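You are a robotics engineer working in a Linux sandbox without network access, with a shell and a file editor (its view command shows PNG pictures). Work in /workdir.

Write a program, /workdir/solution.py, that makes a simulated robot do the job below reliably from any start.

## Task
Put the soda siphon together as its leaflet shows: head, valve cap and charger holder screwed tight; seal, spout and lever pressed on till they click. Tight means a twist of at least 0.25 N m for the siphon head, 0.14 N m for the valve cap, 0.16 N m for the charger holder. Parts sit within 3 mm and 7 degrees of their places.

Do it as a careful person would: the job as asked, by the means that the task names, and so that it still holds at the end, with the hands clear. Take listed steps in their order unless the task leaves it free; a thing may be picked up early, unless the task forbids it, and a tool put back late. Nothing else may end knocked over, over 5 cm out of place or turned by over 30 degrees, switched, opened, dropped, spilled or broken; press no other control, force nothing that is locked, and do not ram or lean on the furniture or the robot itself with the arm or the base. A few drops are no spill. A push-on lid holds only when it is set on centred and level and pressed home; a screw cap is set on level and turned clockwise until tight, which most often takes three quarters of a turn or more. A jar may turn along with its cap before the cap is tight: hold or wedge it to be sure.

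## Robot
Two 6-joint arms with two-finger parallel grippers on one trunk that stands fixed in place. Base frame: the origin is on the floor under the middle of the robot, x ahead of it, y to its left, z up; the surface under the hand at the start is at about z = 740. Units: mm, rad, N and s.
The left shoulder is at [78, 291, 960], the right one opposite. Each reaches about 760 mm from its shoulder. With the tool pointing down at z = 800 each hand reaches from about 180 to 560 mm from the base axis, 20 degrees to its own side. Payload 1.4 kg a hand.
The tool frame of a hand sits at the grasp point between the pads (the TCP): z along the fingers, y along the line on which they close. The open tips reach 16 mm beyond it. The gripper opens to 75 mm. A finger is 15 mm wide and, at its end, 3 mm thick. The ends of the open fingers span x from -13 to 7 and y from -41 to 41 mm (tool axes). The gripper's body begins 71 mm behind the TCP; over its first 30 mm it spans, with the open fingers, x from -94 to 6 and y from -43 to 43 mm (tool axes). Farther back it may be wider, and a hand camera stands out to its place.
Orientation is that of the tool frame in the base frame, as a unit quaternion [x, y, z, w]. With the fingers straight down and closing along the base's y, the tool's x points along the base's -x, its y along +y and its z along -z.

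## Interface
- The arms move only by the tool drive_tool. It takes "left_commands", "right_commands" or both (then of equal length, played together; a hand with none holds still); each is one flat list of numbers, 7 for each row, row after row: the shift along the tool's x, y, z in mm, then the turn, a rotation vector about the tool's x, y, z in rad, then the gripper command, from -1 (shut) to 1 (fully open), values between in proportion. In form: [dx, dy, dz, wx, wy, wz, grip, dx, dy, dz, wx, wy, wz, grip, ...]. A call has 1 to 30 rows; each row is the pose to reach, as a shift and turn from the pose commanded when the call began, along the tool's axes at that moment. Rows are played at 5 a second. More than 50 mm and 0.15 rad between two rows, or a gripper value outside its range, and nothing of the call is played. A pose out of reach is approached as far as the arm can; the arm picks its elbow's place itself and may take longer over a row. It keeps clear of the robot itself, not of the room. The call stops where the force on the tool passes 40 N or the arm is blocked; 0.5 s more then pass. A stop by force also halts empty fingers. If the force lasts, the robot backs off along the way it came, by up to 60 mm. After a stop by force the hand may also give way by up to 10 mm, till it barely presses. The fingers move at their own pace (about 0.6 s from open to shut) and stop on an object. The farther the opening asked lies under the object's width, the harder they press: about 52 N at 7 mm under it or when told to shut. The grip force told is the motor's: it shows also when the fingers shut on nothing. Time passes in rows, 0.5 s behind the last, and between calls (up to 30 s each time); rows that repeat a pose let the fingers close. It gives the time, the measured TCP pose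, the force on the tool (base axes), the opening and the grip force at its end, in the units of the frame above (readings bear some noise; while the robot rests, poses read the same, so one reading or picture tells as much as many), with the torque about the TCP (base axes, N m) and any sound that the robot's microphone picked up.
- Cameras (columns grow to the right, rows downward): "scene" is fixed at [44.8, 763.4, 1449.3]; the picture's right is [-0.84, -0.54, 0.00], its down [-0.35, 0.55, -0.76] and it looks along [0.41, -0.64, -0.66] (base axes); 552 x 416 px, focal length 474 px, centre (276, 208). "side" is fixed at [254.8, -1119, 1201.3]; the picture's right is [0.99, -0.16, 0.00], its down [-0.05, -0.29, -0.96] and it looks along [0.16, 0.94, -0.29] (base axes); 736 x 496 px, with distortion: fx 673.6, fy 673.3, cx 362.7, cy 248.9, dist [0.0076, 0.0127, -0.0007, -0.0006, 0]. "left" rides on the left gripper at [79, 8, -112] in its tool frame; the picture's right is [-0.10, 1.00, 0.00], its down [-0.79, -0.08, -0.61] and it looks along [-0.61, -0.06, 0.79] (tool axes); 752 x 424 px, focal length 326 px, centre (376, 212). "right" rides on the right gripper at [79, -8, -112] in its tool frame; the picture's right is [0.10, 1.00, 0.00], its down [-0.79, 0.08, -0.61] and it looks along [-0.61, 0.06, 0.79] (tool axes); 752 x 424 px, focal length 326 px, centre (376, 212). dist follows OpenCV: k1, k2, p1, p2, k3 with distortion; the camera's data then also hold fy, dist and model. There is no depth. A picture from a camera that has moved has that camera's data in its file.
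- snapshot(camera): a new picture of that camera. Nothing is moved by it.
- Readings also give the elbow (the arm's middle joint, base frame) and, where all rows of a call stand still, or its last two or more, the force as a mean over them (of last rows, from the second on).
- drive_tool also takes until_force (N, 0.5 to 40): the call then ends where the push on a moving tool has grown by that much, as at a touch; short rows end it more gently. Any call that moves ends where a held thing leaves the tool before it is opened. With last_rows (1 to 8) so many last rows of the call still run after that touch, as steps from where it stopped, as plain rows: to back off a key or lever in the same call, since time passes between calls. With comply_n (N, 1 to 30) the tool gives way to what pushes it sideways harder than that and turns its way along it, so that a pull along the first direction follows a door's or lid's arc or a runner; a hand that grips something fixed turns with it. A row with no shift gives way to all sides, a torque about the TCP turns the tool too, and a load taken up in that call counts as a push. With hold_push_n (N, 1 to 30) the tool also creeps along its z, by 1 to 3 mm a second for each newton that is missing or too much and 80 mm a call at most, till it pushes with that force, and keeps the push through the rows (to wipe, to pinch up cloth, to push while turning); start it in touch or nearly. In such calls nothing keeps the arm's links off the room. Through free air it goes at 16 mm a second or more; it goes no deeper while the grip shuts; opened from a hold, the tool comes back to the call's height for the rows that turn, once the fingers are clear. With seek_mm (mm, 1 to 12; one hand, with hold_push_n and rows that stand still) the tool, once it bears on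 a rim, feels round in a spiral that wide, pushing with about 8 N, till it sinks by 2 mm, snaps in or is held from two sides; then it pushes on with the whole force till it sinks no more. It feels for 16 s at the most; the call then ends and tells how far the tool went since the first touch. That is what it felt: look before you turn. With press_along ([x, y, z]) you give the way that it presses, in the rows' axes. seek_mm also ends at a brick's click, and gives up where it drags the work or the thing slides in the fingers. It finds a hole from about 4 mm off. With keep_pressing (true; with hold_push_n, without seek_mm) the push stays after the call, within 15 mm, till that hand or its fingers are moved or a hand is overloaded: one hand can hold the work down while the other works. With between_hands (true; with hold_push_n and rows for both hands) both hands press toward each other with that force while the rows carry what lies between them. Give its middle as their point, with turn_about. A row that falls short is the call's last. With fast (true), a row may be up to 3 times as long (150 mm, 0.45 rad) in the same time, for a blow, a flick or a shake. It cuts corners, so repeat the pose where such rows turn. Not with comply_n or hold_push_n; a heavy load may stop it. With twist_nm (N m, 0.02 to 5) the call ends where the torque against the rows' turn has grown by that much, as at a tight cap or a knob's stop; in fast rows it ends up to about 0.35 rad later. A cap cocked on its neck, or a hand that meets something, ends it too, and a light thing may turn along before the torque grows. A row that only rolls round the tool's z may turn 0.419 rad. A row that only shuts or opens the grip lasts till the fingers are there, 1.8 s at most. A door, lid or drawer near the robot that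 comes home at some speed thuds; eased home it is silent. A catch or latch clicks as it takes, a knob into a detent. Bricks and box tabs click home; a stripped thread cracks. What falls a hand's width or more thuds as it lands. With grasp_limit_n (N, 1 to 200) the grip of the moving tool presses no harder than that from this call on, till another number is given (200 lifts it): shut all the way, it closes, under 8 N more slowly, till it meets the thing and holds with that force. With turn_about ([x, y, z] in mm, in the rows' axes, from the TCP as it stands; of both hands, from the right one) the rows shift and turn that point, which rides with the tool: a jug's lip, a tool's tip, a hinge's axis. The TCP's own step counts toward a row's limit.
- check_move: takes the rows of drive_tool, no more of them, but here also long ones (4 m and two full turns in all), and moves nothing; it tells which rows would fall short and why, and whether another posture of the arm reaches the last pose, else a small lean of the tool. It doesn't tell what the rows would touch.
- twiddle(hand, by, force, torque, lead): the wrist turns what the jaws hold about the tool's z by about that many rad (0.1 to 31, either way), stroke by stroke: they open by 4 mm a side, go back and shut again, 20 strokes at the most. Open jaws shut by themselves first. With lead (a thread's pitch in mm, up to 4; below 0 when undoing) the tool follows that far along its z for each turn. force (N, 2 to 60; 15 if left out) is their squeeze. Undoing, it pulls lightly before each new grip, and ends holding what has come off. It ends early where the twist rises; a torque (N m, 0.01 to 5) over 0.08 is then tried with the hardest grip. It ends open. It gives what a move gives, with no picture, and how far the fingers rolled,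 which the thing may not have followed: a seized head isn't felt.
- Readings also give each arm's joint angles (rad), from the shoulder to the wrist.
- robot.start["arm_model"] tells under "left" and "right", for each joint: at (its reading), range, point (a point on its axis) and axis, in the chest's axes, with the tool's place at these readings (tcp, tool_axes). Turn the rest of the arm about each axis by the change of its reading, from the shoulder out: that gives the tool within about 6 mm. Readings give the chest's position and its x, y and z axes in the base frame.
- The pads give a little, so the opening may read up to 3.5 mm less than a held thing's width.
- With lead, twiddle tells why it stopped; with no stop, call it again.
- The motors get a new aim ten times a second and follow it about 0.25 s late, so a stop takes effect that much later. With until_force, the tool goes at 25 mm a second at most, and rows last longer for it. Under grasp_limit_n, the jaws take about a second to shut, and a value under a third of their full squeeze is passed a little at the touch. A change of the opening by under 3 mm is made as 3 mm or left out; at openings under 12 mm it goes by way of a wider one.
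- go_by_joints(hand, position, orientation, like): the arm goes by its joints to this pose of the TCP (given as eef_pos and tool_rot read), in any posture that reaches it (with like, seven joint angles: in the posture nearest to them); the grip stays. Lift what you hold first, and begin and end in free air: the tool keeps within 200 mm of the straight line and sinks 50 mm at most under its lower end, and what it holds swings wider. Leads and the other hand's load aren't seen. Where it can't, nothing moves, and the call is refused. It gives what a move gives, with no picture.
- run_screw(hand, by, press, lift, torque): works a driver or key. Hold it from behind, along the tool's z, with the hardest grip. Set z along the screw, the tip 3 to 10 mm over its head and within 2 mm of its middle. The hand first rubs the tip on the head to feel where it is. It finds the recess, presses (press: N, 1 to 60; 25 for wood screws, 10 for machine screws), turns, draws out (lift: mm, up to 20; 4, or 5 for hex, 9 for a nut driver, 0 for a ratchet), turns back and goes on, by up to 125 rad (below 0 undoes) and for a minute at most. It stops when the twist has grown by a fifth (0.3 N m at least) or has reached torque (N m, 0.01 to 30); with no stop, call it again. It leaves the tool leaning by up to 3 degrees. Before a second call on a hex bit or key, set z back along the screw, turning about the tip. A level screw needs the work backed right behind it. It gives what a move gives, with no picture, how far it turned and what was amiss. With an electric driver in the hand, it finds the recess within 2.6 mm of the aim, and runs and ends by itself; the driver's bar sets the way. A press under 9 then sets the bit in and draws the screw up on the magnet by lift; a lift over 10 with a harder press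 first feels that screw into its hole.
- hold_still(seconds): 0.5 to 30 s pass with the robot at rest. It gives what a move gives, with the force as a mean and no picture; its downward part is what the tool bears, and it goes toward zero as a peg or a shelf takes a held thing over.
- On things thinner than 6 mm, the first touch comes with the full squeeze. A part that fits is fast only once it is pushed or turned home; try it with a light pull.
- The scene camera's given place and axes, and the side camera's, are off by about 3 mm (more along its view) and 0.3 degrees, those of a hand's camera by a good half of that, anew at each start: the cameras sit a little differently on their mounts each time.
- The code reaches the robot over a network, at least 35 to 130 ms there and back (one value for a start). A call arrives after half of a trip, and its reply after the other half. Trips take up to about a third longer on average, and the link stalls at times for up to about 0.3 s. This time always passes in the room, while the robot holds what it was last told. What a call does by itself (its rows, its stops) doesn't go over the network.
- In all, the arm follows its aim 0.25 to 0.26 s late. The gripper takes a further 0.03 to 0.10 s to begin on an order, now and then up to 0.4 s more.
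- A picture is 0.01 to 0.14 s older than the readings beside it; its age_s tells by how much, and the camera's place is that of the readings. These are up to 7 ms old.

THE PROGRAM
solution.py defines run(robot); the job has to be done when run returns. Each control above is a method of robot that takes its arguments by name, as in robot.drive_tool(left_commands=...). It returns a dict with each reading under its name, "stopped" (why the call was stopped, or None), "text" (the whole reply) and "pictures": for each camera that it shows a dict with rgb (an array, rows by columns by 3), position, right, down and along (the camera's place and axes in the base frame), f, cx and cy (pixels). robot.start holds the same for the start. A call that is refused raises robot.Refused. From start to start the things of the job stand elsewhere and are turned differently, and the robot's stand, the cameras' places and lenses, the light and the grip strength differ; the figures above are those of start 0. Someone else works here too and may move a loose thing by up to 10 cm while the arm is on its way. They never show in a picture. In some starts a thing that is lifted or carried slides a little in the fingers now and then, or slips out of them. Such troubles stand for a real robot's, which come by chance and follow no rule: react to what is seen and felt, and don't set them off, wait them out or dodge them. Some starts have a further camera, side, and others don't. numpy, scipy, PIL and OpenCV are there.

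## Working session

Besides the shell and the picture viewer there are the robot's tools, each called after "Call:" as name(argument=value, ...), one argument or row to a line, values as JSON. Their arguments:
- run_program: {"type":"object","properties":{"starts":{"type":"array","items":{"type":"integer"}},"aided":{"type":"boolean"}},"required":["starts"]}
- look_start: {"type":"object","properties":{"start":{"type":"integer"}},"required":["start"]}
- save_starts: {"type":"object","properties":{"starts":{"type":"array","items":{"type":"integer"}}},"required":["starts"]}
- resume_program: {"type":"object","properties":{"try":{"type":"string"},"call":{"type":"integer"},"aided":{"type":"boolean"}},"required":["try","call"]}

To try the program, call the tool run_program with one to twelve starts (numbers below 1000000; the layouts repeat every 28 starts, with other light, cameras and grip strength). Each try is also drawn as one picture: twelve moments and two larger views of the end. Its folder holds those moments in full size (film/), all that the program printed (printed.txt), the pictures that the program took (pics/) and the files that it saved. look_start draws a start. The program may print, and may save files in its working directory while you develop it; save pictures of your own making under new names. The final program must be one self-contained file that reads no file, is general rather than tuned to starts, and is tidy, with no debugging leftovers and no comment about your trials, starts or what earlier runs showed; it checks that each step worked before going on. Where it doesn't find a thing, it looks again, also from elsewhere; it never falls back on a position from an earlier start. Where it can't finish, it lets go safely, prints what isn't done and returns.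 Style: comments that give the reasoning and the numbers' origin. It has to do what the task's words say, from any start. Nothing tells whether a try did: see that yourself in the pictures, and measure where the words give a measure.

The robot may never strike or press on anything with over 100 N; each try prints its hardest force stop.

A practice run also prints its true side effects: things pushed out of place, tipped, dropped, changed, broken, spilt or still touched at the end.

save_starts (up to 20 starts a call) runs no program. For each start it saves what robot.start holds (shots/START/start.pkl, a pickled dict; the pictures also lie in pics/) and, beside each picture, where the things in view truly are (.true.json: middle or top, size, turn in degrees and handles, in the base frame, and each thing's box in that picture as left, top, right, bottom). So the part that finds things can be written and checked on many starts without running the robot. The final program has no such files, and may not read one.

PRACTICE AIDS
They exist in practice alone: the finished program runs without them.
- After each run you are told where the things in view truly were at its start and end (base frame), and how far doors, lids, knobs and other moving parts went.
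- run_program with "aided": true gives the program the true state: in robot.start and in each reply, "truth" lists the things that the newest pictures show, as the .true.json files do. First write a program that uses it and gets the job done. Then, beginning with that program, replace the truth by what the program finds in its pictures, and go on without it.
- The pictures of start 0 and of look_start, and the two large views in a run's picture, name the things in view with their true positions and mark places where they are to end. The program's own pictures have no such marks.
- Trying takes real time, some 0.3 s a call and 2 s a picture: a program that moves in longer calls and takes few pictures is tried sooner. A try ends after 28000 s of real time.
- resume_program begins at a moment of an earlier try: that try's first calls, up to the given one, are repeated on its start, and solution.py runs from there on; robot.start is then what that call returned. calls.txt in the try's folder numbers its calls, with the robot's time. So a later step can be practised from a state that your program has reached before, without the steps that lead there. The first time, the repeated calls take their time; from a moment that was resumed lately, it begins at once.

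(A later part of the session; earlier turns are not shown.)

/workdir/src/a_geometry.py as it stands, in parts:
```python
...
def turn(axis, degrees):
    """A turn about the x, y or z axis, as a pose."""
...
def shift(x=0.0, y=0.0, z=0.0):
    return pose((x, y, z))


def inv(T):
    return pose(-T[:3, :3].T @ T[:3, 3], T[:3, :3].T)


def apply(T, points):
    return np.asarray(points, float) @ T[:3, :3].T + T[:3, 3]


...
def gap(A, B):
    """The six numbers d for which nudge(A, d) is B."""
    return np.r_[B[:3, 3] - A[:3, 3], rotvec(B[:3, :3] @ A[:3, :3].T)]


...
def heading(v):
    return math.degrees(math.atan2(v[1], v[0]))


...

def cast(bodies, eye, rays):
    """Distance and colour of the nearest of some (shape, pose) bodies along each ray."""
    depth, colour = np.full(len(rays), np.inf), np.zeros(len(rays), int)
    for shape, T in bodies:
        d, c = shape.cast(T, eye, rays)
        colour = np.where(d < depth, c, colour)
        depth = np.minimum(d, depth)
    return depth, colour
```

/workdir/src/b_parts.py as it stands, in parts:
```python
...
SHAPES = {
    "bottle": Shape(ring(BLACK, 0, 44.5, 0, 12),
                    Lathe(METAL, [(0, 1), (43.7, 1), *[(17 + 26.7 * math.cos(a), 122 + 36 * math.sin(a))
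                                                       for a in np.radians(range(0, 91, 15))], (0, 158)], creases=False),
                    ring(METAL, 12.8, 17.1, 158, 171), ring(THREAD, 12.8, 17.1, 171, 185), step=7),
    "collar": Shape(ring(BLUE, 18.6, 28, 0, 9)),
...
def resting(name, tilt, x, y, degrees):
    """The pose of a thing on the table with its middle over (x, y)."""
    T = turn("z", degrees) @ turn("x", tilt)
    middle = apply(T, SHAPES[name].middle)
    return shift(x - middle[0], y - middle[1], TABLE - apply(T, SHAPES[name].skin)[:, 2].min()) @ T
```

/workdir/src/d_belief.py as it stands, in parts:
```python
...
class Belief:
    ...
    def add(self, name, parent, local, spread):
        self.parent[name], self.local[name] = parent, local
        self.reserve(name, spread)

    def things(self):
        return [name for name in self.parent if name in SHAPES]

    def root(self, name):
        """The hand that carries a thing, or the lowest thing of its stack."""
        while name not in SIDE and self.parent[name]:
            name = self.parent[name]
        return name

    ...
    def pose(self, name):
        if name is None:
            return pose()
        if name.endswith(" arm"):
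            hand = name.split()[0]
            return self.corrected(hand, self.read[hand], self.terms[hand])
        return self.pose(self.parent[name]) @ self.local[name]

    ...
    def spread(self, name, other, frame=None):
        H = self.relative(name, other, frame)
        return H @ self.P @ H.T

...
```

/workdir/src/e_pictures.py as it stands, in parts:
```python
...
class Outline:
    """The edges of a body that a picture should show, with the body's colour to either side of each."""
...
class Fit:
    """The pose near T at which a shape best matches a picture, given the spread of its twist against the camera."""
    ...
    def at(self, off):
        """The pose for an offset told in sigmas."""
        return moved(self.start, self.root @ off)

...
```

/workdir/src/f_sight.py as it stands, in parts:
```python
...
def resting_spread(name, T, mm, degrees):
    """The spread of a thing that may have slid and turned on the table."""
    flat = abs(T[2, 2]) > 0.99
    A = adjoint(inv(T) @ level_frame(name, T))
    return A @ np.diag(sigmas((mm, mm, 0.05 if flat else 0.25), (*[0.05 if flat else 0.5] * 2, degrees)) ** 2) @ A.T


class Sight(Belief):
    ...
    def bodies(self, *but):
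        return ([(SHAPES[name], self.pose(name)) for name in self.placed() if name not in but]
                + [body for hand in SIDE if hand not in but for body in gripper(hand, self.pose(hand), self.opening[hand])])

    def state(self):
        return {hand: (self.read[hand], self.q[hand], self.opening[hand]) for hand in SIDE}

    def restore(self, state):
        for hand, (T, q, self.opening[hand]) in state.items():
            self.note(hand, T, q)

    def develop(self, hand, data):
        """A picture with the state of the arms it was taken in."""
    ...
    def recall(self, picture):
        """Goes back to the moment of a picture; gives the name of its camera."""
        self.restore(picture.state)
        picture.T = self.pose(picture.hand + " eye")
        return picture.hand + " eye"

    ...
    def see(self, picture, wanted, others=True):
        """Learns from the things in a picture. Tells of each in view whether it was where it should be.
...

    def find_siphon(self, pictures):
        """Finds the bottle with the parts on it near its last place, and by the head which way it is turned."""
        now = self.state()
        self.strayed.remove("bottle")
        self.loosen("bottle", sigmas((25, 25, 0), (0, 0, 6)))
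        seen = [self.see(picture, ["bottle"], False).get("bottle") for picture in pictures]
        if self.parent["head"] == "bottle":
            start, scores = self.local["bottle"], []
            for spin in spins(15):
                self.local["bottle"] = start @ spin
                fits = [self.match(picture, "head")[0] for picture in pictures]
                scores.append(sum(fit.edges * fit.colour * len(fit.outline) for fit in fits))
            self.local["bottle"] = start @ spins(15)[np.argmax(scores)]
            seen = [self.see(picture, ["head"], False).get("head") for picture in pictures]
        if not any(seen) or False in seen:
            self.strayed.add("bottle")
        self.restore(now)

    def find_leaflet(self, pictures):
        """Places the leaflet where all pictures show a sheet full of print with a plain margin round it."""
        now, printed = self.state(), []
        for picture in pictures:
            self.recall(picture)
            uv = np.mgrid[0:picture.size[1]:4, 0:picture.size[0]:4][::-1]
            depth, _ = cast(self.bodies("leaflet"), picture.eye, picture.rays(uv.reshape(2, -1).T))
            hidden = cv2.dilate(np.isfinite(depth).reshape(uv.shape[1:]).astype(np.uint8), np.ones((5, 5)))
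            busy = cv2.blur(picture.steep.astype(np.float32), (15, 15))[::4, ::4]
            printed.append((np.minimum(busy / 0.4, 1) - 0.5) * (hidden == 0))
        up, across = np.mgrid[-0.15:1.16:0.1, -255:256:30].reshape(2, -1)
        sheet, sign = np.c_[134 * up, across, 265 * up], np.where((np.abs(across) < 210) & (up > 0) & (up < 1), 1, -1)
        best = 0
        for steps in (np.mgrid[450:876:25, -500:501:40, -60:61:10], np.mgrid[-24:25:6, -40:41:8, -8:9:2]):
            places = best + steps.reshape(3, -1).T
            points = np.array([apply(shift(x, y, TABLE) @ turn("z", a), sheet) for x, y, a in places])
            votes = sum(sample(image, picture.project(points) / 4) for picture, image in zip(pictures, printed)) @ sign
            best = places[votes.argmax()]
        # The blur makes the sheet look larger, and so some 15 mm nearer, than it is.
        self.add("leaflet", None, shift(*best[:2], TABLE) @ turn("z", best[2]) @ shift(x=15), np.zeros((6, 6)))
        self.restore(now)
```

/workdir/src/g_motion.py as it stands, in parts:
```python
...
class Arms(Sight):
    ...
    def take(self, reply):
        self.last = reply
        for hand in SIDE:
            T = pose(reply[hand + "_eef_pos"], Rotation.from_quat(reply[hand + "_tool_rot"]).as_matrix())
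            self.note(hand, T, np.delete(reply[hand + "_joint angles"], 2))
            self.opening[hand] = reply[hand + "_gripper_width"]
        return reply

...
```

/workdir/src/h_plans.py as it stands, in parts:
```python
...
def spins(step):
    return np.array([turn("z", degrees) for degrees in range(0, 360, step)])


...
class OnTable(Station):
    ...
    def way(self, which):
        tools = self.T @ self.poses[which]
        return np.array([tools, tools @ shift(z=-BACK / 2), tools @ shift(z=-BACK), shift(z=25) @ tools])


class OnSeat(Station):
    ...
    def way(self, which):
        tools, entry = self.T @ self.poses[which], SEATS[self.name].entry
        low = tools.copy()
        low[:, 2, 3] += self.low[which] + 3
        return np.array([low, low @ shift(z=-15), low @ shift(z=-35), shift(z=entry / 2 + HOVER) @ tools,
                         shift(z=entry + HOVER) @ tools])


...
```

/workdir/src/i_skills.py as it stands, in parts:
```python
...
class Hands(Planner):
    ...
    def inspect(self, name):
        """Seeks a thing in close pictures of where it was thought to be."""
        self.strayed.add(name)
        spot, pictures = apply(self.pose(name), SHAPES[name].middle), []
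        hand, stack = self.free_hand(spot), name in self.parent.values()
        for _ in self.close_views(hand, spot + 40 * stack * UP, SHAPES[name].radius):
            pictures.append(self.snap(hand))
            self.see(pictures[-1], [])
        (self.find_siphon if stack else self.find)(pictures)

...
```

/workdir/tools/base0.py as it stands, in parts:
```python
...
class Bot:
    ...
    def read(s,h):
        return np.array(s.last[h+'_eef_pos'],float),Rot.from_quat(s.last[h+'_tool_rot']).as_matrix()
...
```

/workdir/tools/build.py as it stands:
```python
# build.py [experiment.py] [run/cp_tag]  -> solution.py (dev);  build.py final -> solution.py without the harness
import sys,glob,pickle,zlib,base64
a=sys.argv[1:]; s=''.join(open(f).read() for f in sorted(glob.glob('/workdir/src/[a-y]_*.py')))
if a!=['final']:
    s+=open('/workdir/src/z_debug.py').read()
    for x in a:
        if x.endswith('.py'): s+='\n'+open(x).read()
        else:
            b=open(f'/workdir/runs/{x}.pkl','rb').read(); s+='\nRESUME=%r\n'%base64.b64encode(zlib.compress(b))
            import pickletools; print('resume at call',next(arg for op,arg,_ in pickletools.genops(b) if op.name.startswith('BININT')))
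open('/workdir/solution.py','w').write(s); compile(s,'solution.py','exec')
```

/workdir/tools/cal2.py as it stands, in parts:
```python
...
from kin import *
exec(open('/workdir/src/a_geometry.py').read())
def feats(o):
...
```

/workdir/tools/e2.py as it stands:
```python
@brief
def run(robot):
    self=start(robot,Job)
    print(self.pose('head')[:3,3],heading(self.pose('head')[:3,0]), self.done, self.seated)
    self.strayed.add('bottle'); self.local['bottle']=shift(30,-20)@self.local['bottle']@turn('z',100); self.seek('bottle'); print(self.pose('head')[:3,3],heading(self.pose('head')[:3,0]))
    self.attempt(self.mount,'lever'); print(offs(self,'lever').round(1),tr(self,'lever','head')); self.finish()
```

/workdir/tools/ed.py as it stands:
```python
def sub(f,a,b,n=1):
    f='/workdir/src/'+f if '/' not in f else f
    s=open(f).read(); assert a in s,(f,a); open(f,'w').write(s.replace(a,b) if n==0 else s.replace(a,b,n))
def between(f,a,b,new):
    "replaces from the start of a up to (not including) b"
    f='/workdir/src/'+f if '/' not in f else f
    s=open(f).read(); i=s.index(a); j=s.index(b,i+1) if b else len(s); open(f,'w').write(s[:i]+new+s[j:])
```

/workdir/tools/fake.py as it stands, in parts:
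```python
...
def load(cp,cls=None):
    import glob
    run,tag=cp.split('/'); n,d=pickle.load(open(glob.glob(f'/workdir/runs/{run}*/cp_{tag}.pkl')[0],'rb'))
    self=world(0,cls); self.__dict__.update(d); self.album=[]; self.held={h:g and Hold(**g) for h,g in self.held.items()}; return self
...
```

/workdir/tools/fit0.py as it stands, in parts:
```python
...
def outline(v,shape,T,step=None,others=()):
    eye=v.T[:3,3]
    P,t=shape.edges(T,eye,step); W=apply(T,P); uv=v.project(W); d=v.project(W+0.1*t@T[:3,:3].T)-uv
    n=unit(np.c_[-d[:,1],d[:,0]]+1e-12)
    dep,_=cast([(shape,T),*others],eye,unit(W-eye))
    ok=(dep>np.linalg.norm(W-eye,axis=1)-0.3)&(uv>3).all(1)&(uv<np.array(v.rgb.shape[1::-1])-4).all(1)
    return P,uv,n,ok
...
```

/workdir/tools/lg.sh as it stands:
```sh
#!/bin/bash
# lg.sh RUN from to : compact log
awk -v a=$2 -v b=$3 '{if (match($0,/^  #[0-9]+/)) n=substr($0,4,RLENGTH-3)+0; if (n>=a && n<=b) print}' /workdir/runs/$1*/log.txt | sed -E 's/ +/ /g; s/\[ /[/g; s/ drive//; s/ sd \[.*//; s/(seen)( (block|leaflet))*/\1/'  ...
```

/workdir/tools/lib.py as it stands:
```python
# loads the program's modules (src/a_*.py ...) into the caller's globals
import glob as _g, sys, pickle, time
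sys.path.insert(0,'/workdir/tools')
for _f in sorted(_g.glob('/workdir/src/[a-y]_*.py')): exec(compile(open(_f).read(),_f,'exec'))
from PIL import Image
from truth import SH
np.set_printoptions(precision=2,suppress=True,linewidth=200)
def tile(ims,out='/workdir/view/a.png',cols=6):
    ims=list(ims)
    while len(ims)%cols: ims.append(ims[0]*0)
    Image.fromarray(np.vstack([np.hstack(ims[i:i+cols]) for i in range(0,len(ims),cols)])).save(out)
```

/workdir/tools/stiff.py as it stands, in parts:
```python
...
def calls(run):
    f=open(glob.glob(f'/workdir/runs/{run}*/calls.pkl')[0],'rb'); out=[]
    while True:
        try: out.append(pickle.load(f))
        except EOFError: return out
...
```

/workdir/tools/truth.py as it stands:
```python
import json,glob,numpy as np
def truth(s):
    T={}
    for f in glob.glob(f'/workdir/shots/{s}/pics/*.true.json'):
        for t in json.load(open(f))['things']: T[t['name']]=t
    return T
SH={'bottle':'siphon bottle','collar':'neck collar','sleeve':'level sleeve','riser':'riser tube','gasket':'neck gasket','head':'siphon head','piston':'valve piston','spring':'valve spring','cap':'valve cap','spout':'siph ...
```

View /workdir/view/a.png

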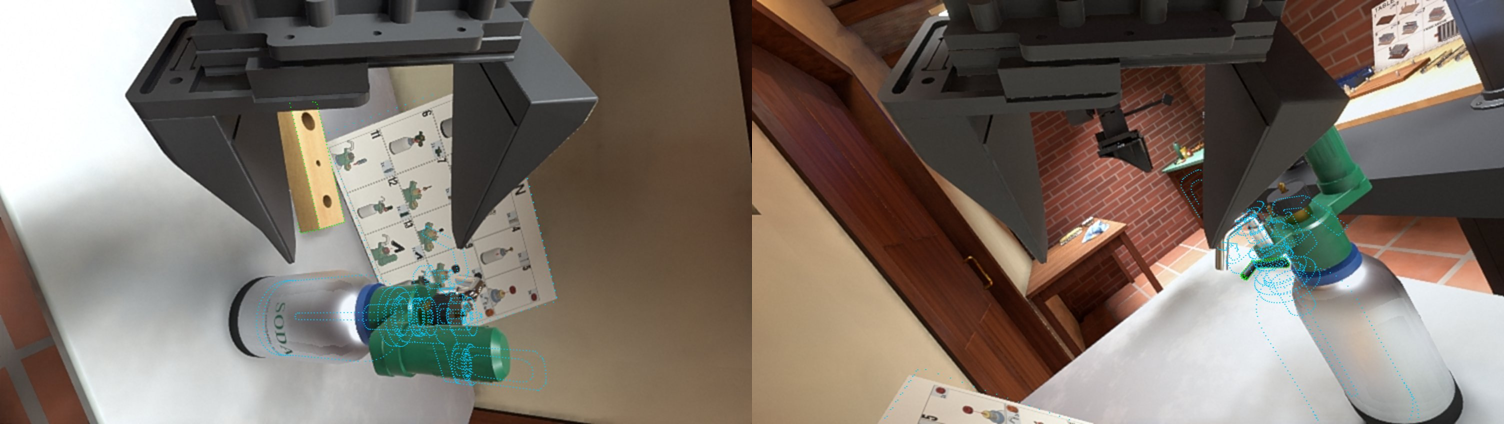

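```bash
cd /workdir; export OPENBLAS_NUM_THREADS=1; cat >> tools/fake.py <<'E'
def replies(run):
    import glob
    f=open(glob.glob(f'/workdir/runs/{run}*/calls.pkl')[0],'rb'); out={}
    try:
        while True: n,k,kw,r=pickle.load(f); out[n]=r
    except EOFError: return out
def picture(w,run,n):
    "the picture of call n, developed by the belief w"
    import glob
    d=glob.glob(f'/workdir/runs/{run}*')[0]; R=replies(run); w.take(R[max(k for k in R if k<n)]); hand=pickle.load(open(f'{d}/o{n:04d}.pkl','rb'))[0]
    return w.develop(hand,dict(rgb=np.array(Image.open(f'{d}/r{n:04d}.png').convert('RGB')),f=326.2,cx=376,cy=212))
def draw(w,pic,names=None,k=1):
    w.recall(pic); im=cv2.resize(pic.rgb,None,fx=k,fy=k,interpolation=cv2.INTER_CUBIC)
    for m in names or w.things():
        for u in Outline(pic,SHAPES[m],w.pose(m),w.bodies(m)).uv*k+(k-1)/2: cv2.circle(im,(int(u[0]*16),int(u[1]*16)),10,(255,0,255),-1,cv2.LINE_AA,4)
    return im[::-1,::-1]
def verbose(w):
    m0=w.match
    def match(p,name,slack=0.):
        f,H=m0(p,name,slack); print('  match',p.hand,name,slack,'n',len(f.outline),'shown %.2f edges %.2f col %.2f off2 %.1f'%(f.outline.shown,f.edges,f.colour,f.off@f.off),f.good,gap(w.pose(name),f.T)*(1,1,1,57,57,57)); return f,H
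    w.match=match
E
cat > /tmp/t.py <<'E'
exec(open('/workdir/tools/fake.py').read())
w=load('034/holder_done'); w.strayed={'bottle'}; w.local['bottle']=shift(30,-20)@w.local['bottle']@turn('z',100)
P=[picture(w,'037',n) for n in (1255,1258)]
verbose(w); w.find_siphon(P); print(w.strayed,w.pose('head')[:3,3],heading(w.pose('head')[:3,0]))
E
python /tmp/t.py | cut -c1-150 | awk 'NR<8 || /True/ || NR>50'
```

```text
  match left bottle 0.0 n 296 shown 1.00 edges 0.32 col -0.05 off2 3.2 False [-36.6   22.68   0.1    0.05  -0.02  -2.79]
  match left bottle 4.0 n 296 shown 1.00 edges 0.34 col -0.05 off2 5.7 False [-39.53  24.24   3.6    0.81   1.48  -4.15]
  match left bottle 0.0 n 155 shown 0.58 edges 0.10 col -0.01 off2 3.6 False [-35.55  22.17   1.06  -0.04   0.03  -0.12]
  match left bottle 4.0 n 166 shown 0.62 edges 0.38 col -0.02 off2 5.6 False [-28.36  26.22   0.34   2.28  -0.82   3.36]
  match left head 0.0 n 386 shown 0.96 edges 0.20 col 0.18 off2 3.4 False [-31.88  22.02   0.28  -0.01  -0.01  -6.  ]
  match left head 0.0 n 174 shown 0.47 edges 0.42 col 0.30 off2 8.5 False [-21.4   33.24   1.13   0.02   0.09 -13.29]
  match left head 0.0 n 419 shown 1.00 edges 0.17 col 0.04 off2 6.3 False [-58.29   1.99  -1.59   0.07   0.17   0.39]
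  match left head 0.0 n 392 shown 1.00 edges 0.22 col 0.06 off2 7.6 False [-41.19  28.55  -1.01   0.05   0.11 -10.76]
  match left head 0.0 n 208 shown 0.56 edges 0.36 col 0.16 off2 2.6 False [-20.24  27.98  -0.77   0.15  -0.09   0.18]
  match left head 0.0 n 418 shown 0.90 edges 0.22 col 0.05 off2 6.5 False [-52.81  33.96  -0.63   0.05   0.     0.14]
  match left head 4.0 n 389 shown 0.89 edges 0.36 col 0.10 off2 13.9 False [-40.28  29.29   0.16   1.31  -3.58  -8.42]
  match left head 0.0 n 359 shown 0.95 edges 0.50 col 0.38 off2 5.3 False [-28.61  25.48   1.23  -0.09   0.11  -8.25]
  match left head 4.0 n 391 shown 0.99 edges 0.34 col 0.25 off2 8.4 False [-24.38  35.78   6.74   0.26   1.09  -9.34]
{'bottle'} [411.47  37.72 913.18] -176.7365000136876
```

```bash
cd /workdir; export OPENBLAS_NUM_THREADS=1; cat > /tmp/p.py <<'E'
exec(open('/workdir/tools/ed.py').read())
sub('a_geometry.py','''def cast(bodies, eye, rays):''','''class Assembly:
    """Several (shape, pose) bodies that show in a picture as one shape."""

    def __init__(self, bodies):
        self.bodies, self.solids = bodies, [solid for shape, _ in bodies for solid in shape.solids]
        self.middle = np.mean([apply(at, shape.middle) for shape, at in bodies], axis=0)

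    def cast(self, T, eye, rays):
        return cast([(shape, T @ at) for shape, at in self.bodies], eye, rays)

    def edges(self, T, eye, step):
        found = [(at, *shape.edges(T @ at, eye, step)) for shape, at in self.bodies]
        return np.vstack([apply(at, p) for at, p, _ in found]), np.vstack([t @ at[:3, :3].T for at, _, t in found])


def cast(bodies, eye, rays):''')
between('f_sight.py','    def find_siphon(self, pictures):','    def find_leaflet','''    def find_siphon(self, pictures):
        """Finds the bottle with the parts on it near its last place, turned any way."""
        now, start, best = self.state(), self.pose("bottle"), 0
        parts = [name for name in self.things() if self.root(name) == "bottle"]
        siphon = Assembly([(SHAPES[name], inv(start) @ self.pose(name)) for name in parts])
        for spin in spins(15 if "head" in parts else 360):
            fits = [Fit(picture, siphon, start @ spin, self.spread(self.recall(picture), None, start @ spin)
                        + resting_spread("bottle", start, 25, 6), self.bodies()) for picture in pictures]
            scores = [fit.edges * fit.colour * fit.outline.shown for fit in fits]
            if sum(scores) > best:
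                best, found = sum(scores), fits[np.argmax(scores)].T
        if best > 0.2:
            self.add("bottle", None, resting("bottle", 0, *found[:2, 3], heading(found[:3, 0])),
                     resting_spread("bottle", start, 5, 4))
            self.strayed.remove("bottle")
            for picture in pictures:
                self.see(picture, {"bottle", "head"} & set(parts))
        self.restore(now)

''')
E
python /tmp/p.py; sed -i 's/^            if sum(scores) > best:/            print(heading(spin[:3,0]),np.round(scores,2)) #DBG\n&/' src/f_sight.py; sed -i 's/^verbose(w); /t=time.time(); verbose(w); /' /tmp/t.py; echo 'print(time.time()-t)' >> /tmp/t.py; python /tmp/t.py | cut -c1-150; sed -i '/#DBG/d' src/f_sight.py
```

```text
0.0 [0.01 0.11]
14.999999999999998 [0.02 0.02]
29.999999999999996 [0.02 0.09]
45.0 [0.02 0.05]
59.99999999999999 [0.02 0.03]
75.0 [0.03 0.07]
90.0 [0.01 0.1 ]
105.00000000000001 [0.01 0.15]
119.99999999999999 [0.  0.1]
135.0 [0.01 0.12]
150.0 [0.01 0.11]
165.0 [0.01 0.16]
180.0 [0.01 0.15]
-165.00000000000003 [0.01 0.14]
-150.0 [0.02 0.08]
-135.00000000000003 [0.02 0.06]
-120.00000000000004 [0.06 0.2 ]
-105.0 [0.08 0.14]
-90.00000000000001 [0.08 0.1 ]
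-75.00000000000003 [0.03 0.07]
-59.99999999999999 [0.01 0.05]
-45.000000000000014 [0.01 0.02]
-30.00000000000003 [0.01 0.09]
-14.999999999999996 [0.01 0.07]
  match left head 0.0 n 131 shown 0.31 edges 0.66 col 0.70 off2 2.9 True [-3.32  3.33  0.38 -0.08 -0.07  5.91]
  match left collar 0.0 n 36 shown 0.20 edges 1.00 col 0.95 off2 60.0 False [ 5.51 -3.82 -2.18  0.01 -0.16 -0.05]
  match left gasket 0.0 n 0 shown 0.00 edges 0.00 col 0.00 off2 0.0 False [0. 0. 0. 0. 0. 0.]
  match left block 0.0 n 86 shown 0.65 edges 0.94 col 0.89 off2 1.3 True [-0.91  0.9  -0.45  0.04  0.08  0.08]
  match left riser 0.0 n 0 shown 0.00 edges 0.00 col 0.00 off2 0.0 False [0. 0. 0. 0. 0. 0.]
  match left holder 0.0 n 153 shown 1.00 edges 0.35 col 0.32 off2 4.5 False [-0.17 -0.46  0.1   0.09 -0.01  0.82]
  match left bottle 0.0 n 136 shown 0.46 edges 0.45 col 0.22 off2 18.1 False [ 3.89 -2.86 -1.81 -0.1  -0.27 -0.05]
  match left bottle 4.0 n 134 shown 0.46 edges 0.75 col 0.37 off2 6.9 True [ 3.72 -3.83  2.58  0.81  1.82 -0.06]
  match left bottle 0.0 n 134 shown 0.46 edges 0.64 col 0.36 off2 3.4 True [ 6.16 -5.08 -1.21 -0.12  0.06 -0.09]
  match left seal 0.0 n 0 shown 0.00 edges 0.00 col 0.00 off2 0.0 False [0. 0. 0. 0. 0. 0.]
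  match left cap 0.0 n 50 shown 0.56 edges 0.90 col 0.83 off2 0.5 True [-0.48  0.18 -0.43 -0.08 -0.21 -0.55]
  match left lever 0.0 n 0 shown 0.00 edges 0.00 col 0.00 off2 0.0 False [0. 0. 0. 0. 0. 0.]
  match left piston 0.0 n 13 shown 0.19 edges 0.84 col 0.93 off2 0.7 False [ 0.41 -0.11 -0.25  0.01  0.1   0.27]
  match left head 0.0 n 197 shown 0.52 edges 0.60 col 0.78 off2 4.4 True [1.69 3.38 1.13 0.03 0.19 2.15]
  match left head 4.0 n 260 shown 0.67 edges 0.63 col 0.59 off2 6.7 True [ 5.87  8.27  3.4   1.24 -0.76  3.37]
  match left collar 0.0 n 77 shown 0.47 edges 0.98 col 0.80 off2 17.2 True [-0.94 -2.63 -0.85  0.09  0.03 -2.35]
  match left gasket 0.0 n 0 shown 0.00 edges 0.00 col 0.00 off2 0.0 False [0. 0. 0. 0. 0. 0.]
  match left block 0.0 n 0 shown 0.00 edges 0.00 col 0.00 off2 0.0 False [0. 0. 0. 0. 0. 0.]
  match left riser 0.0 n 0 shown 0.00 edges 0.00 col 0.00 off2 0.0 False [0. 0. 0. 0. 0. 0.]
  match left holder 0.0 n 80 shown 0.60 edges 0.83 col 0.93 off2 19.4 True [-0.56 -1.54 -2.07  0.25 -0.14 -5.  ]
  match left bottle 0.0 n 95 shown 0.36 edges 0.72 col 0.01 off2 2.3 True [ 0.85 -0.2   0.04 -0.03 -0.12  0.07]
  match left bottle 4.0 n 113 shown 0.42 edges 0.71 col 0.26 off2 3.9 True [-1.8  -3.42  6.14  0.44 -0.33 -0.01]
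  match left seal 0.0 n 0 shown 0.00 edges 0.00 col 0.00 off2 0.0 False [0. 0. 0. 0. 0. 0.]
  match left cap 0.0 n 75 shown 0.91 edges 0.90 col 0.22 off2 4.1 True [ 0.25 -0.1   0.05  0.02  0.05 -0.38]
  match left lever 0.0 n 53 shown 0.67 edges 0.86 col 0.74 off2 0.2 True [-0.48  0.34 -0.2   0.03  0.   -0.05]
  match left piston 0.0 n 13 shown 0.22 edges 0.85 col 0.92 off2 2.4 False [-0.04 -0.14 -0.25  0.04  0.18 -0.06]
set() [381.54  58.74 913.16] 174.47341795057793
30.074519395828247
```

```bash
cd /workdir; export OPENBLAS_NUM_THREADS=1; cat > /tmp/p.py <<'E'
exec(open('/workdir/tools/ed.py').read())
between('f_sight.py','    def find_siphon(self, pictures):','    def find_leaflet','''    def find_siphon(self, pictures):
        """Finds the bottle with the parts on it near its last place, turned any way: first roughly, then closely."""
        now, T = self.state(), self.pose("bottle")
        parts = [name for name in self.things() if self.root(name) == "bottle"]
        siphon = Assembly([(SHAPES[name], inv(T) @ self.pose(name)) for name in parts])
        for step, doubt in ((45, 25), (15, 6)):
            fits = np.array([[Fit(picture, siphon, start, self.spread(self.recall(picture), None, start)
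                                  + resting_spread("bottle", start, doubt, 6), self.bodies()) for picture in pictures]
                             for start in T @ spins(step if "head" in parts else 360)])
            scores = np.array([[fit.edges * fit.colour * fit.outline.shown for fit in row] for row in fits])
            best = scores.sum(axis=1).argmax()
            print(scores.round(2).T) #DBG
            T = fits[best, scores[best].argmax()].T
            T = resting("bottle", 0, *T[:2, 3], heading(T[:3, 0]))
        if scores[best].max() > 0.15:
            self.add("bottle", None, T, resting_spread("bottle", T, 5, 4))
            self.strayed.remove("bottle")
            for picture in pictures:
                self.see(picture, {"bottle", "head"} & set(parts))
        self.restore(now)

''')
sub('i_skills.py','''        (self.find_siphon if stack else self.find)(pictures)''','''        if pictures:
            (self.find_siphon if stack else self.find)(pictures)''')
E
python /tmp/p.py; python /tmp/t.py | grep -v match| cut -c1-150; sed -i '/#DBG/d' src/f_sight.py;  python tools/build.py tools/e2.py 034_start2805/cp_holder_done
```

```text
[[0.01 0.02 0.01 0.01 0.01 0.02 0.08 0.01]
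 [0.11 0.05 0.1  0.12 0.15 0.07 0.1  0.06]]
[[0.21 0.33 0.13 0.12 0.11 0.11 0.12 0.13 0.12 0.13 0.11 0.13 0.13 0.1  0.09 0.1  0.1  0.09 0.09 0.1  0.12 0.09 0.16 0.18]
 [0.32 0.3  0.15 0.12 0.1  0.12 0.11 0.09 0.08 0.08 0.09 0.1  0.11 0.15 0.15 0.15 0.14 0.15 0.17 0.16 0.14 0.13 0.13 0.3 ]]
set() [376.58  60.11 913.22] 174.94798066679638
25.8361759185791
resume at call 1252
```

Call:
resume_program(
  try="034_start2805",
  call=1252,
  aided=true,
)

```text
start 2805: the program ran to its end; ended at 2386 s after 102 calls; force stops 0; side effects: none; picture: runs/038_start2805/film.png
truly, at the start (base frame, mm): siphon bottle middle [497.0, 18.0, 832.0], turned -52.0 degrees; neck collar middle [287.0, -110.0, 744.0], turned -72.0 degrees; level sleeve middle [522.0, 326.0, 769.0], turned 156.0 degrees; riser tube middle [277.0, 89.0, 750.0], turned 174.0 degrees; neck gasket middle [445.0, 253.0, 743.0], turned 34.0 degrees; valve piston middle [598.0, -449.0, 758.0], turned -7.0 degrees; valve spring middle [519.0, -445.0, 746.0], turned -22.0 degrees; gas charger middle [331.0, 226.0, 772.0], turned 172.0 degrees; siphon head middle [621.0, -276.0, 771.0], turned 83.0 degrees; valve cap middle [361.0, -357.0, 747.0], turned -2.0 degrees; inlet seal middle [352.0, -35.0, 745.0], turned -65.0 degrees; charger holder middle [438.0, -355.0, 756.0], turned 125.0 degrees; siphon spout middle [371.0, -265.0, 747.0], turned -71.0 degrees; siphon lever middle [288.0, -244.0, 749.0], turned 108.0 degrees; draining block middle [522.0, 221.0, 759.0], turned -96.0 degrees; walnut fudge bar middle [426.0, 560.0, 748.0], turned 4.0 degrees
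truly, at the end (base frame, mm): siphon bottle middle [383.0, 57.0, 832.0], turned 171.0 degrees; neck collar middle [383.0, 58.0, 902.0], turned -58.0 degrees; siphon head middle [375.0, 67.0, 942.0], turned 87.0 degrees; valve cap middle [383.0, 57.0, 971.0], turned -16.0 degrees; charger holder middle [386.0, 109.0, 988.0], turned 89.0 degrees; siphon spout middle [379.0, -2.0, 970.0], turned 85.0 degrees; siphon lever middle [384.0, 51.0, 973.0], turned 76.0 degrees; walnut fudge bar middle [426.0, 560.0, 748.0], turned 4.0 degrees; brown mailer right inner wall middle [384.0, 689.0, 741.0], turned to 0.0 degrees (shut 90.0, open 0.0); draining block middle [522.0, 221.0, 759.0], turned -96.0 degrees; brown mailer right wall top middle [384.0, 722.0, 741.0], turned to 0.0 degrees (shut 90.0, open 0.0); brown mailer right front ear middle [298.0, 765.0, 741.0], turned to -0.0 degrees (shut 90.0, open 0.0); brown mailer right outer wall middle [384.0, 756.0, 741.0], turned to -0.0 degrees (shut 90.0, open 0.0)
truly, parts that move: brown mailer right inner wall turns from 90 (shut) to 0 (open) degrees: 0 at the start, 0 to 0 on the way, 0 at the end; brown mailer right wall top turns from 90 (shut) to 0 (open) degrees: 0 at the start, 0 to 0 on the way, 0 at the end; brown mailer right front ear turns from 90 (shut) to 0 (open) degrees: -0 at the start, -0 to -0 on the way, -0 at the end; brown mailer right outer wall turns from 90 (shut) to 0 (open) degrees: -0 at the start, -0 to -0 on the way, -0 at the end
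[381.47  57.72 913.18] 173.26348770737377 ['collar', 'sleeve', 'riser', 'gasket', 'head', 'piston', 'spring', 'cap', 'spout', 'seal', 'charger', 'holder'] {'charger', 'holder', 'spring', 'sleeve', 'head', 'collar', 'riser', 'piston', 'cap', 'gasket', 'seal', 'spout'}
[376.53  60.04 913.22] 174.85450938934736
[ 0.6  0.2 -0.4  0.7 -1.7] {'lever': ([384.0, 51.0, 973.0], [951.0, 995.0], 0, 76.0), 'head': ([375.0, 67.0, 942.0], [911.0, 973.0], 0, 87.0)}
```

```bash
cd /workdir; tools/lg.sh 038 1258 1360 200 | cut -c1-200
```

```text
 #1258 look l seen lev 
 #1258 look l seen HEAD blo hol BOTTLE cap 
 #1258 look l seen HEAD hol BOTTLE | MISSED cap lev
CHECKPOINT 1258_mount_lever 1258
>> mount lever
>> orient lever
>> turn_siphon 90
 #1259 2190.1 l n18 [-104.6 -77.61 18.75 -0.15 0.49 -1.11 0.16] -> [423.6, 94.1, 1066.0] F [-1.0, 0.6, -2.9] M [-0.04, -0.05, -0.06] w 43.6 0.1 
 #1260 2194.0 l n17 [-14.28 -88.46 -33.67 -0.37 -0.17 -0.91 0.16] -> [362.4, 34.4, 1110.7] F [-2.5, 3.4, -3.0] M [-0.03, 0.0, -0.05] w 43.6 0.1 
 #1261 2195.6 l n5 [54.73 54.35 42.69 -0.16 0.12 0.06 0.16] -> [325.0, 71.1, 1037.4] F [-2.0, 2.1, -1.5] M [-0.03, 0.02, 0.01] w 43.6 0.1 
 #1262 2196.6 l n2 [-1.73 -2.94 -2.3 0.01 -0. 0. 0.16] -> [327.1, 67.9, 1041.9] F [-3.0, 2.2, -3.6] M [-0.01, -0.03, 0.02] w 43.6 0.1 
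 #1263 look l seen HEAD blo HOLDER 
 #1264 2199.1 l n5 [1.87 -4.33 17.94 -0.03 -0. -0.04 0.16] -> [331.5, 64.8, 1025.2] F [-0.6, 0.7, 1.0] M [0.01, 0.05, -0.02] w 43.6 0.0 
 #1265 2200.0 l n2 [-0.6 -0.35 0.86 0. 0. 0. 0.16] -> [331.9, 64.5, 1025.1] F [-0.4, 0.3, 2.0] M [-0.02, 0.1, -0.01] w 43.6 0.0 
 #1266 2201.0 l n2 [-0.38 -0.1 0.65 0. 0. 0. 0.16] -> [332.9, 64.6, 1024.2] F [-0.2, 0.3, 1.0] M [0.03, 0.02, -0.02] w 43.6 0.0 
 #1267 2202.4 l n3 [0. 0. 0. 0. 0. 0. -1.] {'grasp_limit_n': 200} -> [333.3, 65.1, 1023.9] F [-3.1, 2.2, 0.8] M [-0.06, -0.01, -0.02] w 28.6 50.2 
 #1268 2206.2 l n16 [-59.12 36.49 25.16 0.54 0.02 1.47 -1. ] -> [384.0, 116.5, 1022.4] F [-6.8, 0.7, 0.4] M [0.09, -0.05, 0.09] w 28.6 50.2 
 #1269 2207.6 l n3 [0. 0. 0. 0. 0. 0. 0.16] -> [384.3, 116.7, 1022.5] F [-1.9, 0.4, -1.0] M [-0.04, 0.03, 0.04] w 43.6 0.1 
 #1270 2208.8 l n3 [0.85 0.43 -24.98 0. 0. -0. 0.16] -> [383.3, 126.1, 1045.6] F [-1.8, 0.3, -3.1] M [-0.03, -0.05, 0.05] w 43.6 0.1 
 #1271 look l seen HOLDER lev 
>> pick lever
 #1272 2213.5 l n14 [158.25 51.38 -87.76 -0.31 0.04 -0.94 0.16] -> [384.2, 311.1, 1077.9] F [4.3, -0.1, 2.7] M [-0.03, -0.04, -0.01] w 43.6 0.1 
 #1273 2216.8 l n14 [95.64 99.85 -52.74 -0.28 -0.02 -0.85 0.16] -> [313.4, 436.9, 1102.8] F [0.8, -0.4, -2.3] M [-0.02, -0.07, -0.03] w 43.6 0.1 
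 #1274 2218.4 l n5 [34.21 5.02 64.68 -0.01 0.11 0. 0.16] -> [298.5, 438.4, 1030.3] F [1.0, -0.4, 1.2] M [0.0, 0.06, 0.03] w 43.6 0.1 
 #1275 2222.7 r n18 [85.46 113.13 117.45 -0.18 0.08 -1.29 1. ] -> [325.4, -303.6, 898.1] F [-0.4, -1.7, 1.2] M [-0.01, -0.02, -0.06] w 75.0 0.1 
 #1276 2226.7 r n17 [2.08 111.78 87.92 -0.14 0.01 -1.08 1. ] -> [259.2, -222.1, 801.1] F [2.3, 0.2, 0.2] M [-0.03, 0.02, -0.05] w 75.0 0.2 
 #1277 2227.6 r n2 [0.49 -0.75 -0.22 0.01 0. -0. 1. ] -> [259.1, -222.3, 800.9] F [3.1, 1.5, -1.3] M [-0.04, 0.02, -0.02] w 75.0 0.1 
 #1278 look r seen LEVER 
 #1279 2229.4 r n4 [-0.22 0.25 28.39 -0. 0. -0. -0.46] -> [260.8, -220.5, 772.7] F [-1.8, -1.6, 1.4] M [-0.02, 0.0, 0.01] w 39.0 0.1 
 #1280 look r seen LEVER 
 #1281 2231.4 r n5 [0.1 3.03 17.41 -0. 0. 0. -0.46] -> [258.4, -220.6, 756.3] F [-2.0, -0.2, 4.7] M [0.0, 0.08, 0.02] w 21.1 0.1 
 #1282 2233.2 r n3 [0. 0. 0. 0. 0. 0. -1.] {'grasp_limit_n': 30} -> [257.9, -221.1, 755.8] F [-1.6, 0.2, 6.4] M [0.16, 0.02, 0.03] w 6.1 44.0 
 #1283 2235.0 r n6 [-0.82 -0.63 -25.15 0. -0. -0. -1. ] -> [258.8, -220.9, 780.0] F [0.6, 1.2, -2.7] M [0.02, -0.02, -0.02] w 6.1 43.3 
 #1284 look r seen LEVER | lever rel [-37.05 -332.24 -178.81 -55.12 -15.63]
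>> carry lever
 #1285 2242.6 r n14 [12.94 -139.36 -132.08 0.5 -0.02 0.75 -1. ] -> [393.4, -200.1, 914.3] F [-0.6, 0.8, -3.2] M [0.03, -0.07, 0.02] w 6.1 42.9 
 #1286 2246.0 r n14 [-53.09 -125.86 -113.27 0.39 -0.22 0.74 -1. ] -> [460.0, -214.5, 1077.8] F [-1.3, -0.9, -2.4] M [0.03, -0.03, 0.07] w 6.1 42.6 
 #1287 2250.3 r n19 [-91.73 193.58 10.39 -0.95 -0.12 0.82 -1. ] -> [504.7, -8.6, 1069.5] F [2.8, 1.0, 1.3] M [-0.08, 0.04, -0.04] w 6.1 43.1 
 #1288 2254.7 r n19 [85.52 72.04 -28.24 -0.55 0.62 0.51 -1. ] -> [407.7, 53.9, 1083.9] F [-0.1, -0.5, 1.6] M [0.0, -0.02, -0.01] w 6.1 42.8 
 #1289 2256.1 r n4 [0.9 -61.47 -4.4 0.01 0. 0. -1. ] -> [406.9, 51.4, 1024.1] F [-0.2, -0.4, 1.9] M [-0.06, 0.03, -0.06] w 6.1 42.9 
 #1290 2261.6 l n17 [-4.88 -80.7 -1.26 -0.14 -0.14 0.9 1. ] -> [348.3, 371.8, 1028.7] F [3.4, 0.6, 1.9] M [-0.1, 0.05, 0.01] w 74.7 0.0 
 #1291 2265.5 l n17 [-101.8 -170.67 -101.89 -0.51 -0.32 1.53 1. ] -> [368.3, 155.8, 1076.2] F [2.3, -0.8, 0.9] M [-0.1, 0.07, -0.09] w 74.7 0.1 
 #1292 2269.3 l n16 [-86.02 26.83 -79.88 -0.3 -0.02 0.54 1. ] -> [310.7, 54.5, 1101.9] F [0.8, -3.5, 1.9] M [0.03, 0.07, -0.02] w 74.7 0.1 
 #1293 2270.9 l n5 [-58.64 -33.34 39.46 0. 0.01 -0. 1. ] -> [312.1, 53.3, 1024.6] F [-0.6, -0.4, 1.8] M [0.03, 0.04, 0.01] w 74.7 0.1 
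 #1294 2272.2 l n4 [-45.86 -27.41 29.16 0.01 0. 0. 1. ] -> [311.8, 53.8, 965.0] F [-0.3, -0.4, 1.8] M [0.01, 0.04, -0.02] w 74.7 0.0 
CHECKPOINT 1294_insert_lever 1294
>> insert lever
 #1295 look r seen cap LEVER | lever rel [-1.91 5.75 24.87 -0.16 -1.32]
 #1296 look l seen HEAD blo hol LEVER | lever rel [-2.38 3.23 24.98 -0.09 -0.84]
 #1297 2278.1 r n7 [-2.93 -3.6 0.6 0.01 0.05 0. -1. ] -> [409.8, 52.0, 1019.4] F [-5.7, -1.8, 1.5] M [0.0, 0.03, -0.01] w 6.1 43.6 
 #1298 2279.5 r n4 [0.05 -6.01 -0.03 0. 0. 0.01 -1. ] -> [409.4, 51.4, 1013.5] F [-2.2, -0.8, 1.1] M [-0.01, 0.01, -0.03] w 6.1 43.5 
 #1299 look r seen cap LEVER | lever rel [-0.27 -0.41 15.86 -0.11 0. ]
 #1300 look l seen HEAD blo hol LEVER | lever rel [-0.3 -0.81 15.94 -0.06 0.02]
 #1301 2282.8 r n2 [-0.37 -1.58 0.55 -0. -0. 0. -1. ] -> [409.7, 51.9, 1011.5] F [-4.0, -2.9, 1.7] M [0.02, 0.02, -0.01] w 6.1 43.0 
 #1302 2283.8 r n2 [-0.06 -0.3 0.19 0. 0. 0. -1. ] -> [409.7, 51.9, 1011.5] F [-3.8, -1.2, 0.8] M [0.0, 0.02, -0.01] w 6.1 42.9 
 #1303 2284.8 r n2 [-0.06 -0.3 0.19 0. 0. 0. -1. ] -> [410.0, 52.3, 1010.5] F [-3.6, -2.0, 1.1] M [-0.03, 0.03, 0.0] w 6.1 43.6 
 #1304 2285.9 r n3 [0.04 -2.5 -0.04 0. 0. 0. -1. ] -> [410.0, 52.6, 1009.1] F [0.1, 0.1, 2.0] M [-0.03, 0.08, 0.02] w 6.1 43.3 
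 #1305 2287.1 r n3 [0.08 -2.5 -0.12 0. 0. 0. -1. ] -> [409.9, 52.7, 1007.1] F [0.9, 0.3, 1.9] M [0.01, 0.09, 0.02] w 6.1 43.4 
 #1306 2288.3 r n3 [0.08 -2.5 -0.25 0. 0. 0. -1. ] -> [409.4, 52.7, 1006.3] F [-0.4, 0.5, 3.0] M [0.03, 0.08, 0.04] w 6.1 43.7 
 #1307 2289.4 r n3 [-0.14 -2.5 -0.23 0. 0. 0. -1. ] -> [409.9, 52.8, 1003.1] F [-0.3, 0.0, 2.5] M [0.01, 0.1, -0.01] w 6.1 43.4 
 #1308 2290.6 r n3 [-0.04 -2.17 -0.26 0. 0. 0. -1. ] -> [409.9, 52.5, 999.9] F [0.1, 1.1, 1.6] M [-0.01, 0.12, 0.02] w 6.1 43.3 
PECK lever True aim [0. 0.] from [0.16 0.05 13.2 0.18 0.18] to [-0.12 0.35 3.1 0.49 0.02]
 #1309 look r seen col hol cap LEVER | lever rel [-0.67 1.41 2.8 0.68 -0.04]
 #1310 look l seen HEAD blo hol LEVER | lever rel [-0.85 0. 2.89 0.78 0.27]
>> release lever
 #1311 2294.2 r n3 [0. 0. 0. 0. 0. 0. -0.67] -> [409.8, 52.7, 999.5] F [-0.4, -0.4, 1.6] M [0.0, 0.02, 0.0] w 12.2 0.1 
 #1312 2295.6 r n4 [-0.43 -0.24 -35.03 0. -0. -0. -0.67] -> [412.2, 17.3, 996.0] F [4.2, 1.6, -1.9] M [-0.03, 0.02, -0.06] w 12.2 0.0 
>> check lever 3 12
 #1313 look r seen cap LEVER 
 #1314 look l seen HEAD blo hol LEVER 
<< release lever [-0.4 0.5 2.8 2.9 -3.2] yaw 11.9 {'lever': ([384.0, 44.0, 972.0], [948.0, 997.0], 4, 68.0), 'head': ([374.0, 66.0, 942.0], [911.0, 973.0], 0, 88.0)}
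CHECKPOINT 1314_press_lever 1314
>> press lever
 #1315 2301.7 r n16 [-121.64 8.58 -240.77 0.67 -0.86 -0.07 -0.67] -> [543.2, -216.6, 1001.7] F [-0.1, 0.7, -3.0] M [0.03, -0.09, 0.04] w 12.2 0.1 
 #1316 2305.5 r n16 [10.66 -139.13 -282.87 0.94 0.13 -0.17 -0.67] -> [313.1, -430.2, 1031.9] F [1.0, 0.7, -1.3] M [0.02, -0.07, 0.0] w 12.2 0.0 
 #1317 2307.9 l n4 [45.08 25.79 -30.04 0. 0. 0. -0.21] -> [310.0, 53.8, 1024.1] F [1.6, -0.1, -2.0] M [-0.05, 0.04, -0.02] w 29.8 0.1 
 #1318 2312.8 l n21 [26.67 8.12 14.03 0.34 -0.11 -1.34 -0.21] -> [337.0, 60.5, 1041.7] F [-2.2, 3.9, -2.4] M [0.0, -0.01, -0.07] w 29.8 0.0 
 #1319 2317.5 l n21 [-21.32 19.04 -37.51 0.24 0.25 -1.31 -0.21] -> [330.0, 44.1, 1086.0] F [-2.8, 2.9, -3.0] M [0.01, -0.07, -0.02] w 29.8 0.0 
 #1320 2318.9 l n4 [14.21 16.12 67.6 -0.05 0.04 0.02 -0.21] -> [341.4, 58.3, 1016.4] F [2.4, -4.0, 2.5] M [0.01, -0.04, 0.01] w 29.8 0.0 
 #1321 2323.2 r n16 [0.15 97.43 38. -0.05 -0.19 -0.84 1. ] -> [371.1, -352.3, 995.4] F [3.4, 0.2, 1.4] M [0.02, 0.03, -0.02] w 75.0 0.1 
 #1322 2327.0 r n16 [-69.56 224.16 6.8 0.09 -0.55 -1.52 1. ] -> [376.1, -121.1, 958.9] F [4.0, 1.5, -0.6] M [-0.01, 0.03, 0.03] w 75.0 0.1 
 #1323 2330.8 r n16 [-120.02 19.48 -19.66 0.19 -0.22 -0.62 1. ] -> [304.4, -23.1, 962.1] F [-0.8, -0.2, -2.2] M [0.08, 0.0, -0.07] w 75.0 0.2 
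 #1324 look l seen HEAD blo hol LEVER 
 #1325 look r seen cap | MISSED LEVER
 #1326 2334.7 l n7 [-6.06 -3.18 7.88 -0.12 0.03 -0.17 -0.21] -> [351.8, 54.4, 1011.9] F [-3.7, 2.7, -2.4] M [-0.04, 0.03, -0.05] w 29.8 0.1 
 #1327 look l seen HEAD blo | MISSED hol LEVER
 #1328 2336.9 l n3 [2.53 2.54 6.75 -0.01 -0. -0.01 -0.21] -> [349.9, 57.8, 1003.2] F [3.5, -2.8, 1.7] M [-0.05, 0.05, -0.01] w 29.8 0.1 
 #1329 2337.9 l n2 [-1.01 -0.62 -0.83 0. 0. 0. -0.21] -> [350.6, 56.9, 1004.4] F [-1.7, 1.8, -1.4] M [-0.03, 0.0, -0.01] w 29.8 0.0 
 #1330 2339.3 l n3 [0. 0. 0. 0. 0. 0. -1.] {'grasp_limit_n': 200} -> [349.3, 55.2, 1005.3] F [-2.8, 1.1, -1.1] M [0.01, -0.02, 0.0] w 14.8 50.3 
>> straighten lever left
 #1331 look l seen HEAD blo LEVER | MISSED hol
 #1332 look r seen cap LEVER 
 #1333 2345.5 l n18 [1.34 3.13 0.13 0.09 -0.03 0.09 -1. ] -> [346.0, 58.3, 1004.6] F [2.2, -4.8, 2.6] M [0.04, 0.05, 0.08] w 14.8 49.7 
 #1334 2349.5 l n17 [0.83 1.87 -0.88 0.08 -0.02 0.08 -1. ] -> [344.2, 60.8, 1004.7] F [0.4, -2.3, -0.9] M [0.01, 0.07, 0.02] w 14.8 49.7 
 #1335 look l seen HEAD blo hol LEVER 
 #1336 look r seen HEAD cap LEVER 
 #1337 2353.8 l n7 [-0.6 -0.19 0.15 0. 0.02 0.04 -1. ] -> [345.1, 60.6, 1005.7] F [-5.1, 2.0, 0.2] M [-0.02, 0.01, 0.01] w 14.8 49.9 
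 #1338 look l seen HEAD blo hol LEVER 
 #1339 look r seen HEAD cap LEVER 
>> push left
 #1340 2357.3 l n4 [4.09 2.46 4.05 -0.02 0.02 0.01 -1. ] -> [345.1, 60.8, 1003.1] F [-4.0, 1.4, 2.4] M [-0.03, -0.05, 0.03] w 14.8 49.9 
 #1341 2358.5 l n3 [1.93 1.19 2.04 -0.01 0.01 0. -1. ] -> [344.8, 60.5, 1002.2] F [-3.8, 2.5, 7.2] M [-0.1, -0.02, 0.03] w 14.8 49.6 
 #1342 2359.5 l n2 [1.93 1.15 2.03 -0.01 0.01 0. -1. ] -> [344.9, 60.8, 1001.7] F [-4.3, 1.3, 10.4] M [-0.1, -0.09, 0.04] w 14.8 50.0 
 #1343 2360.7 l n3 [1.93 1.14 2.02 -0.01 0.01 0. -1. ] -> [344.0, 61.0, 1000.6] F [-3.2, -1.1, 15.8] M [-0.09, -0.15, 0.0] w 14.8 49.6 ['heard: snap']
 #1344 2362.6 l n7 [-9.22 -5.28 -10.53 0.04 -0.04 -0.01 -1. ] -> [344.4, 61.4, 1003.2] F [-1.6, 1.0, 0.8] M [-0.09, 0.08, -0.04] w 14.8 50.3 
<< push True
 #1345 2364.0 l n3 [0. 0. 0. 0. 0. 0. -0.21] -> [347.0, 61.5, 1004.1] F [2.1, -2.7, 0.6] M [-0.02, 0.07, -0.01] w 29.8 0.0 
 #1346 2365.2 l n3 [-0.53 0.8 -24.96 0. -0. -0. -0.21] -> [341.1, 62.9, 1026.6] F [0.2, 0.6, -3.0] M [-0.02, 0.02, -0.04] w 29.8 0.0 
 #1347 look l seen HEAD blo hol LEVER 
 #1348 look r seen HEAD cap LEVER 
<< press lever [0.6 0.2 -0.4 0.7 -1.7] yaw -0.6 {'lever': ([384.0, 51.0, 973.0], [951.0, 995.0], 0, 76.0), 'head': ([375.0, 67.0, 942.0], [911.0, 973.0], 0, 87.0)}
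 #1349 2368.7 l n4 [-10.39 -9.53 -68.53 0.04 -0.04 -0.01 1. ] -> [326.1, 54.7, 1097.1] F [-2.7, 2.9, -3.2] M [-0.05, 0.04, -0.05] w 75.0 0.0 
 #1350 2373.1 l n19 [50.01 384.49 27.39 -0.27 0.16 -0.55 1. ] -> [298.0, 437.3, 1029.8] F [2.6, 1.3, 2.0] M [0.02, 0.04, 0.04] w 75.0 0.0 
 #1351 2374.6 r n4 [18.06 -44.17 -36.37 0. 0. 0. 1. ] -> [304.2, -22.7, 1022.2] F [0.7, 0.7, -3.4] M [0.05, 0.02, -0.01] w 75.0 0.2 
 #1352 2378.7 r n17 [122.83 80.35 -15.83 -0.22 0.26 0.76 1. ] -> [381.6, -147.2, 1011.9] F [-3.6, -1.1, -2.7] M [-0.01, -0.09, 0.01] w 75.0 0.0 
 #1353 2382.4 r n16 [200.57 50.12 -67.79 -0.08 0.51 1.51 1. ] -> [358.5, -364.8, 1014.1] F [-3.5, 0.5, -3.5] M [-0.09, -0.04, 0.0] w 75.0 0.0 
 #1354 2386.2 r n16 [49.17 -56.19 -26.11 0.04 0.16 0.73 1. ] -> [312.4, -428.3, 1029.6] F [-0.2, 1.9, -0.7] M [-0.03, 0.01, 0.02] w 75.0 0.0 
```

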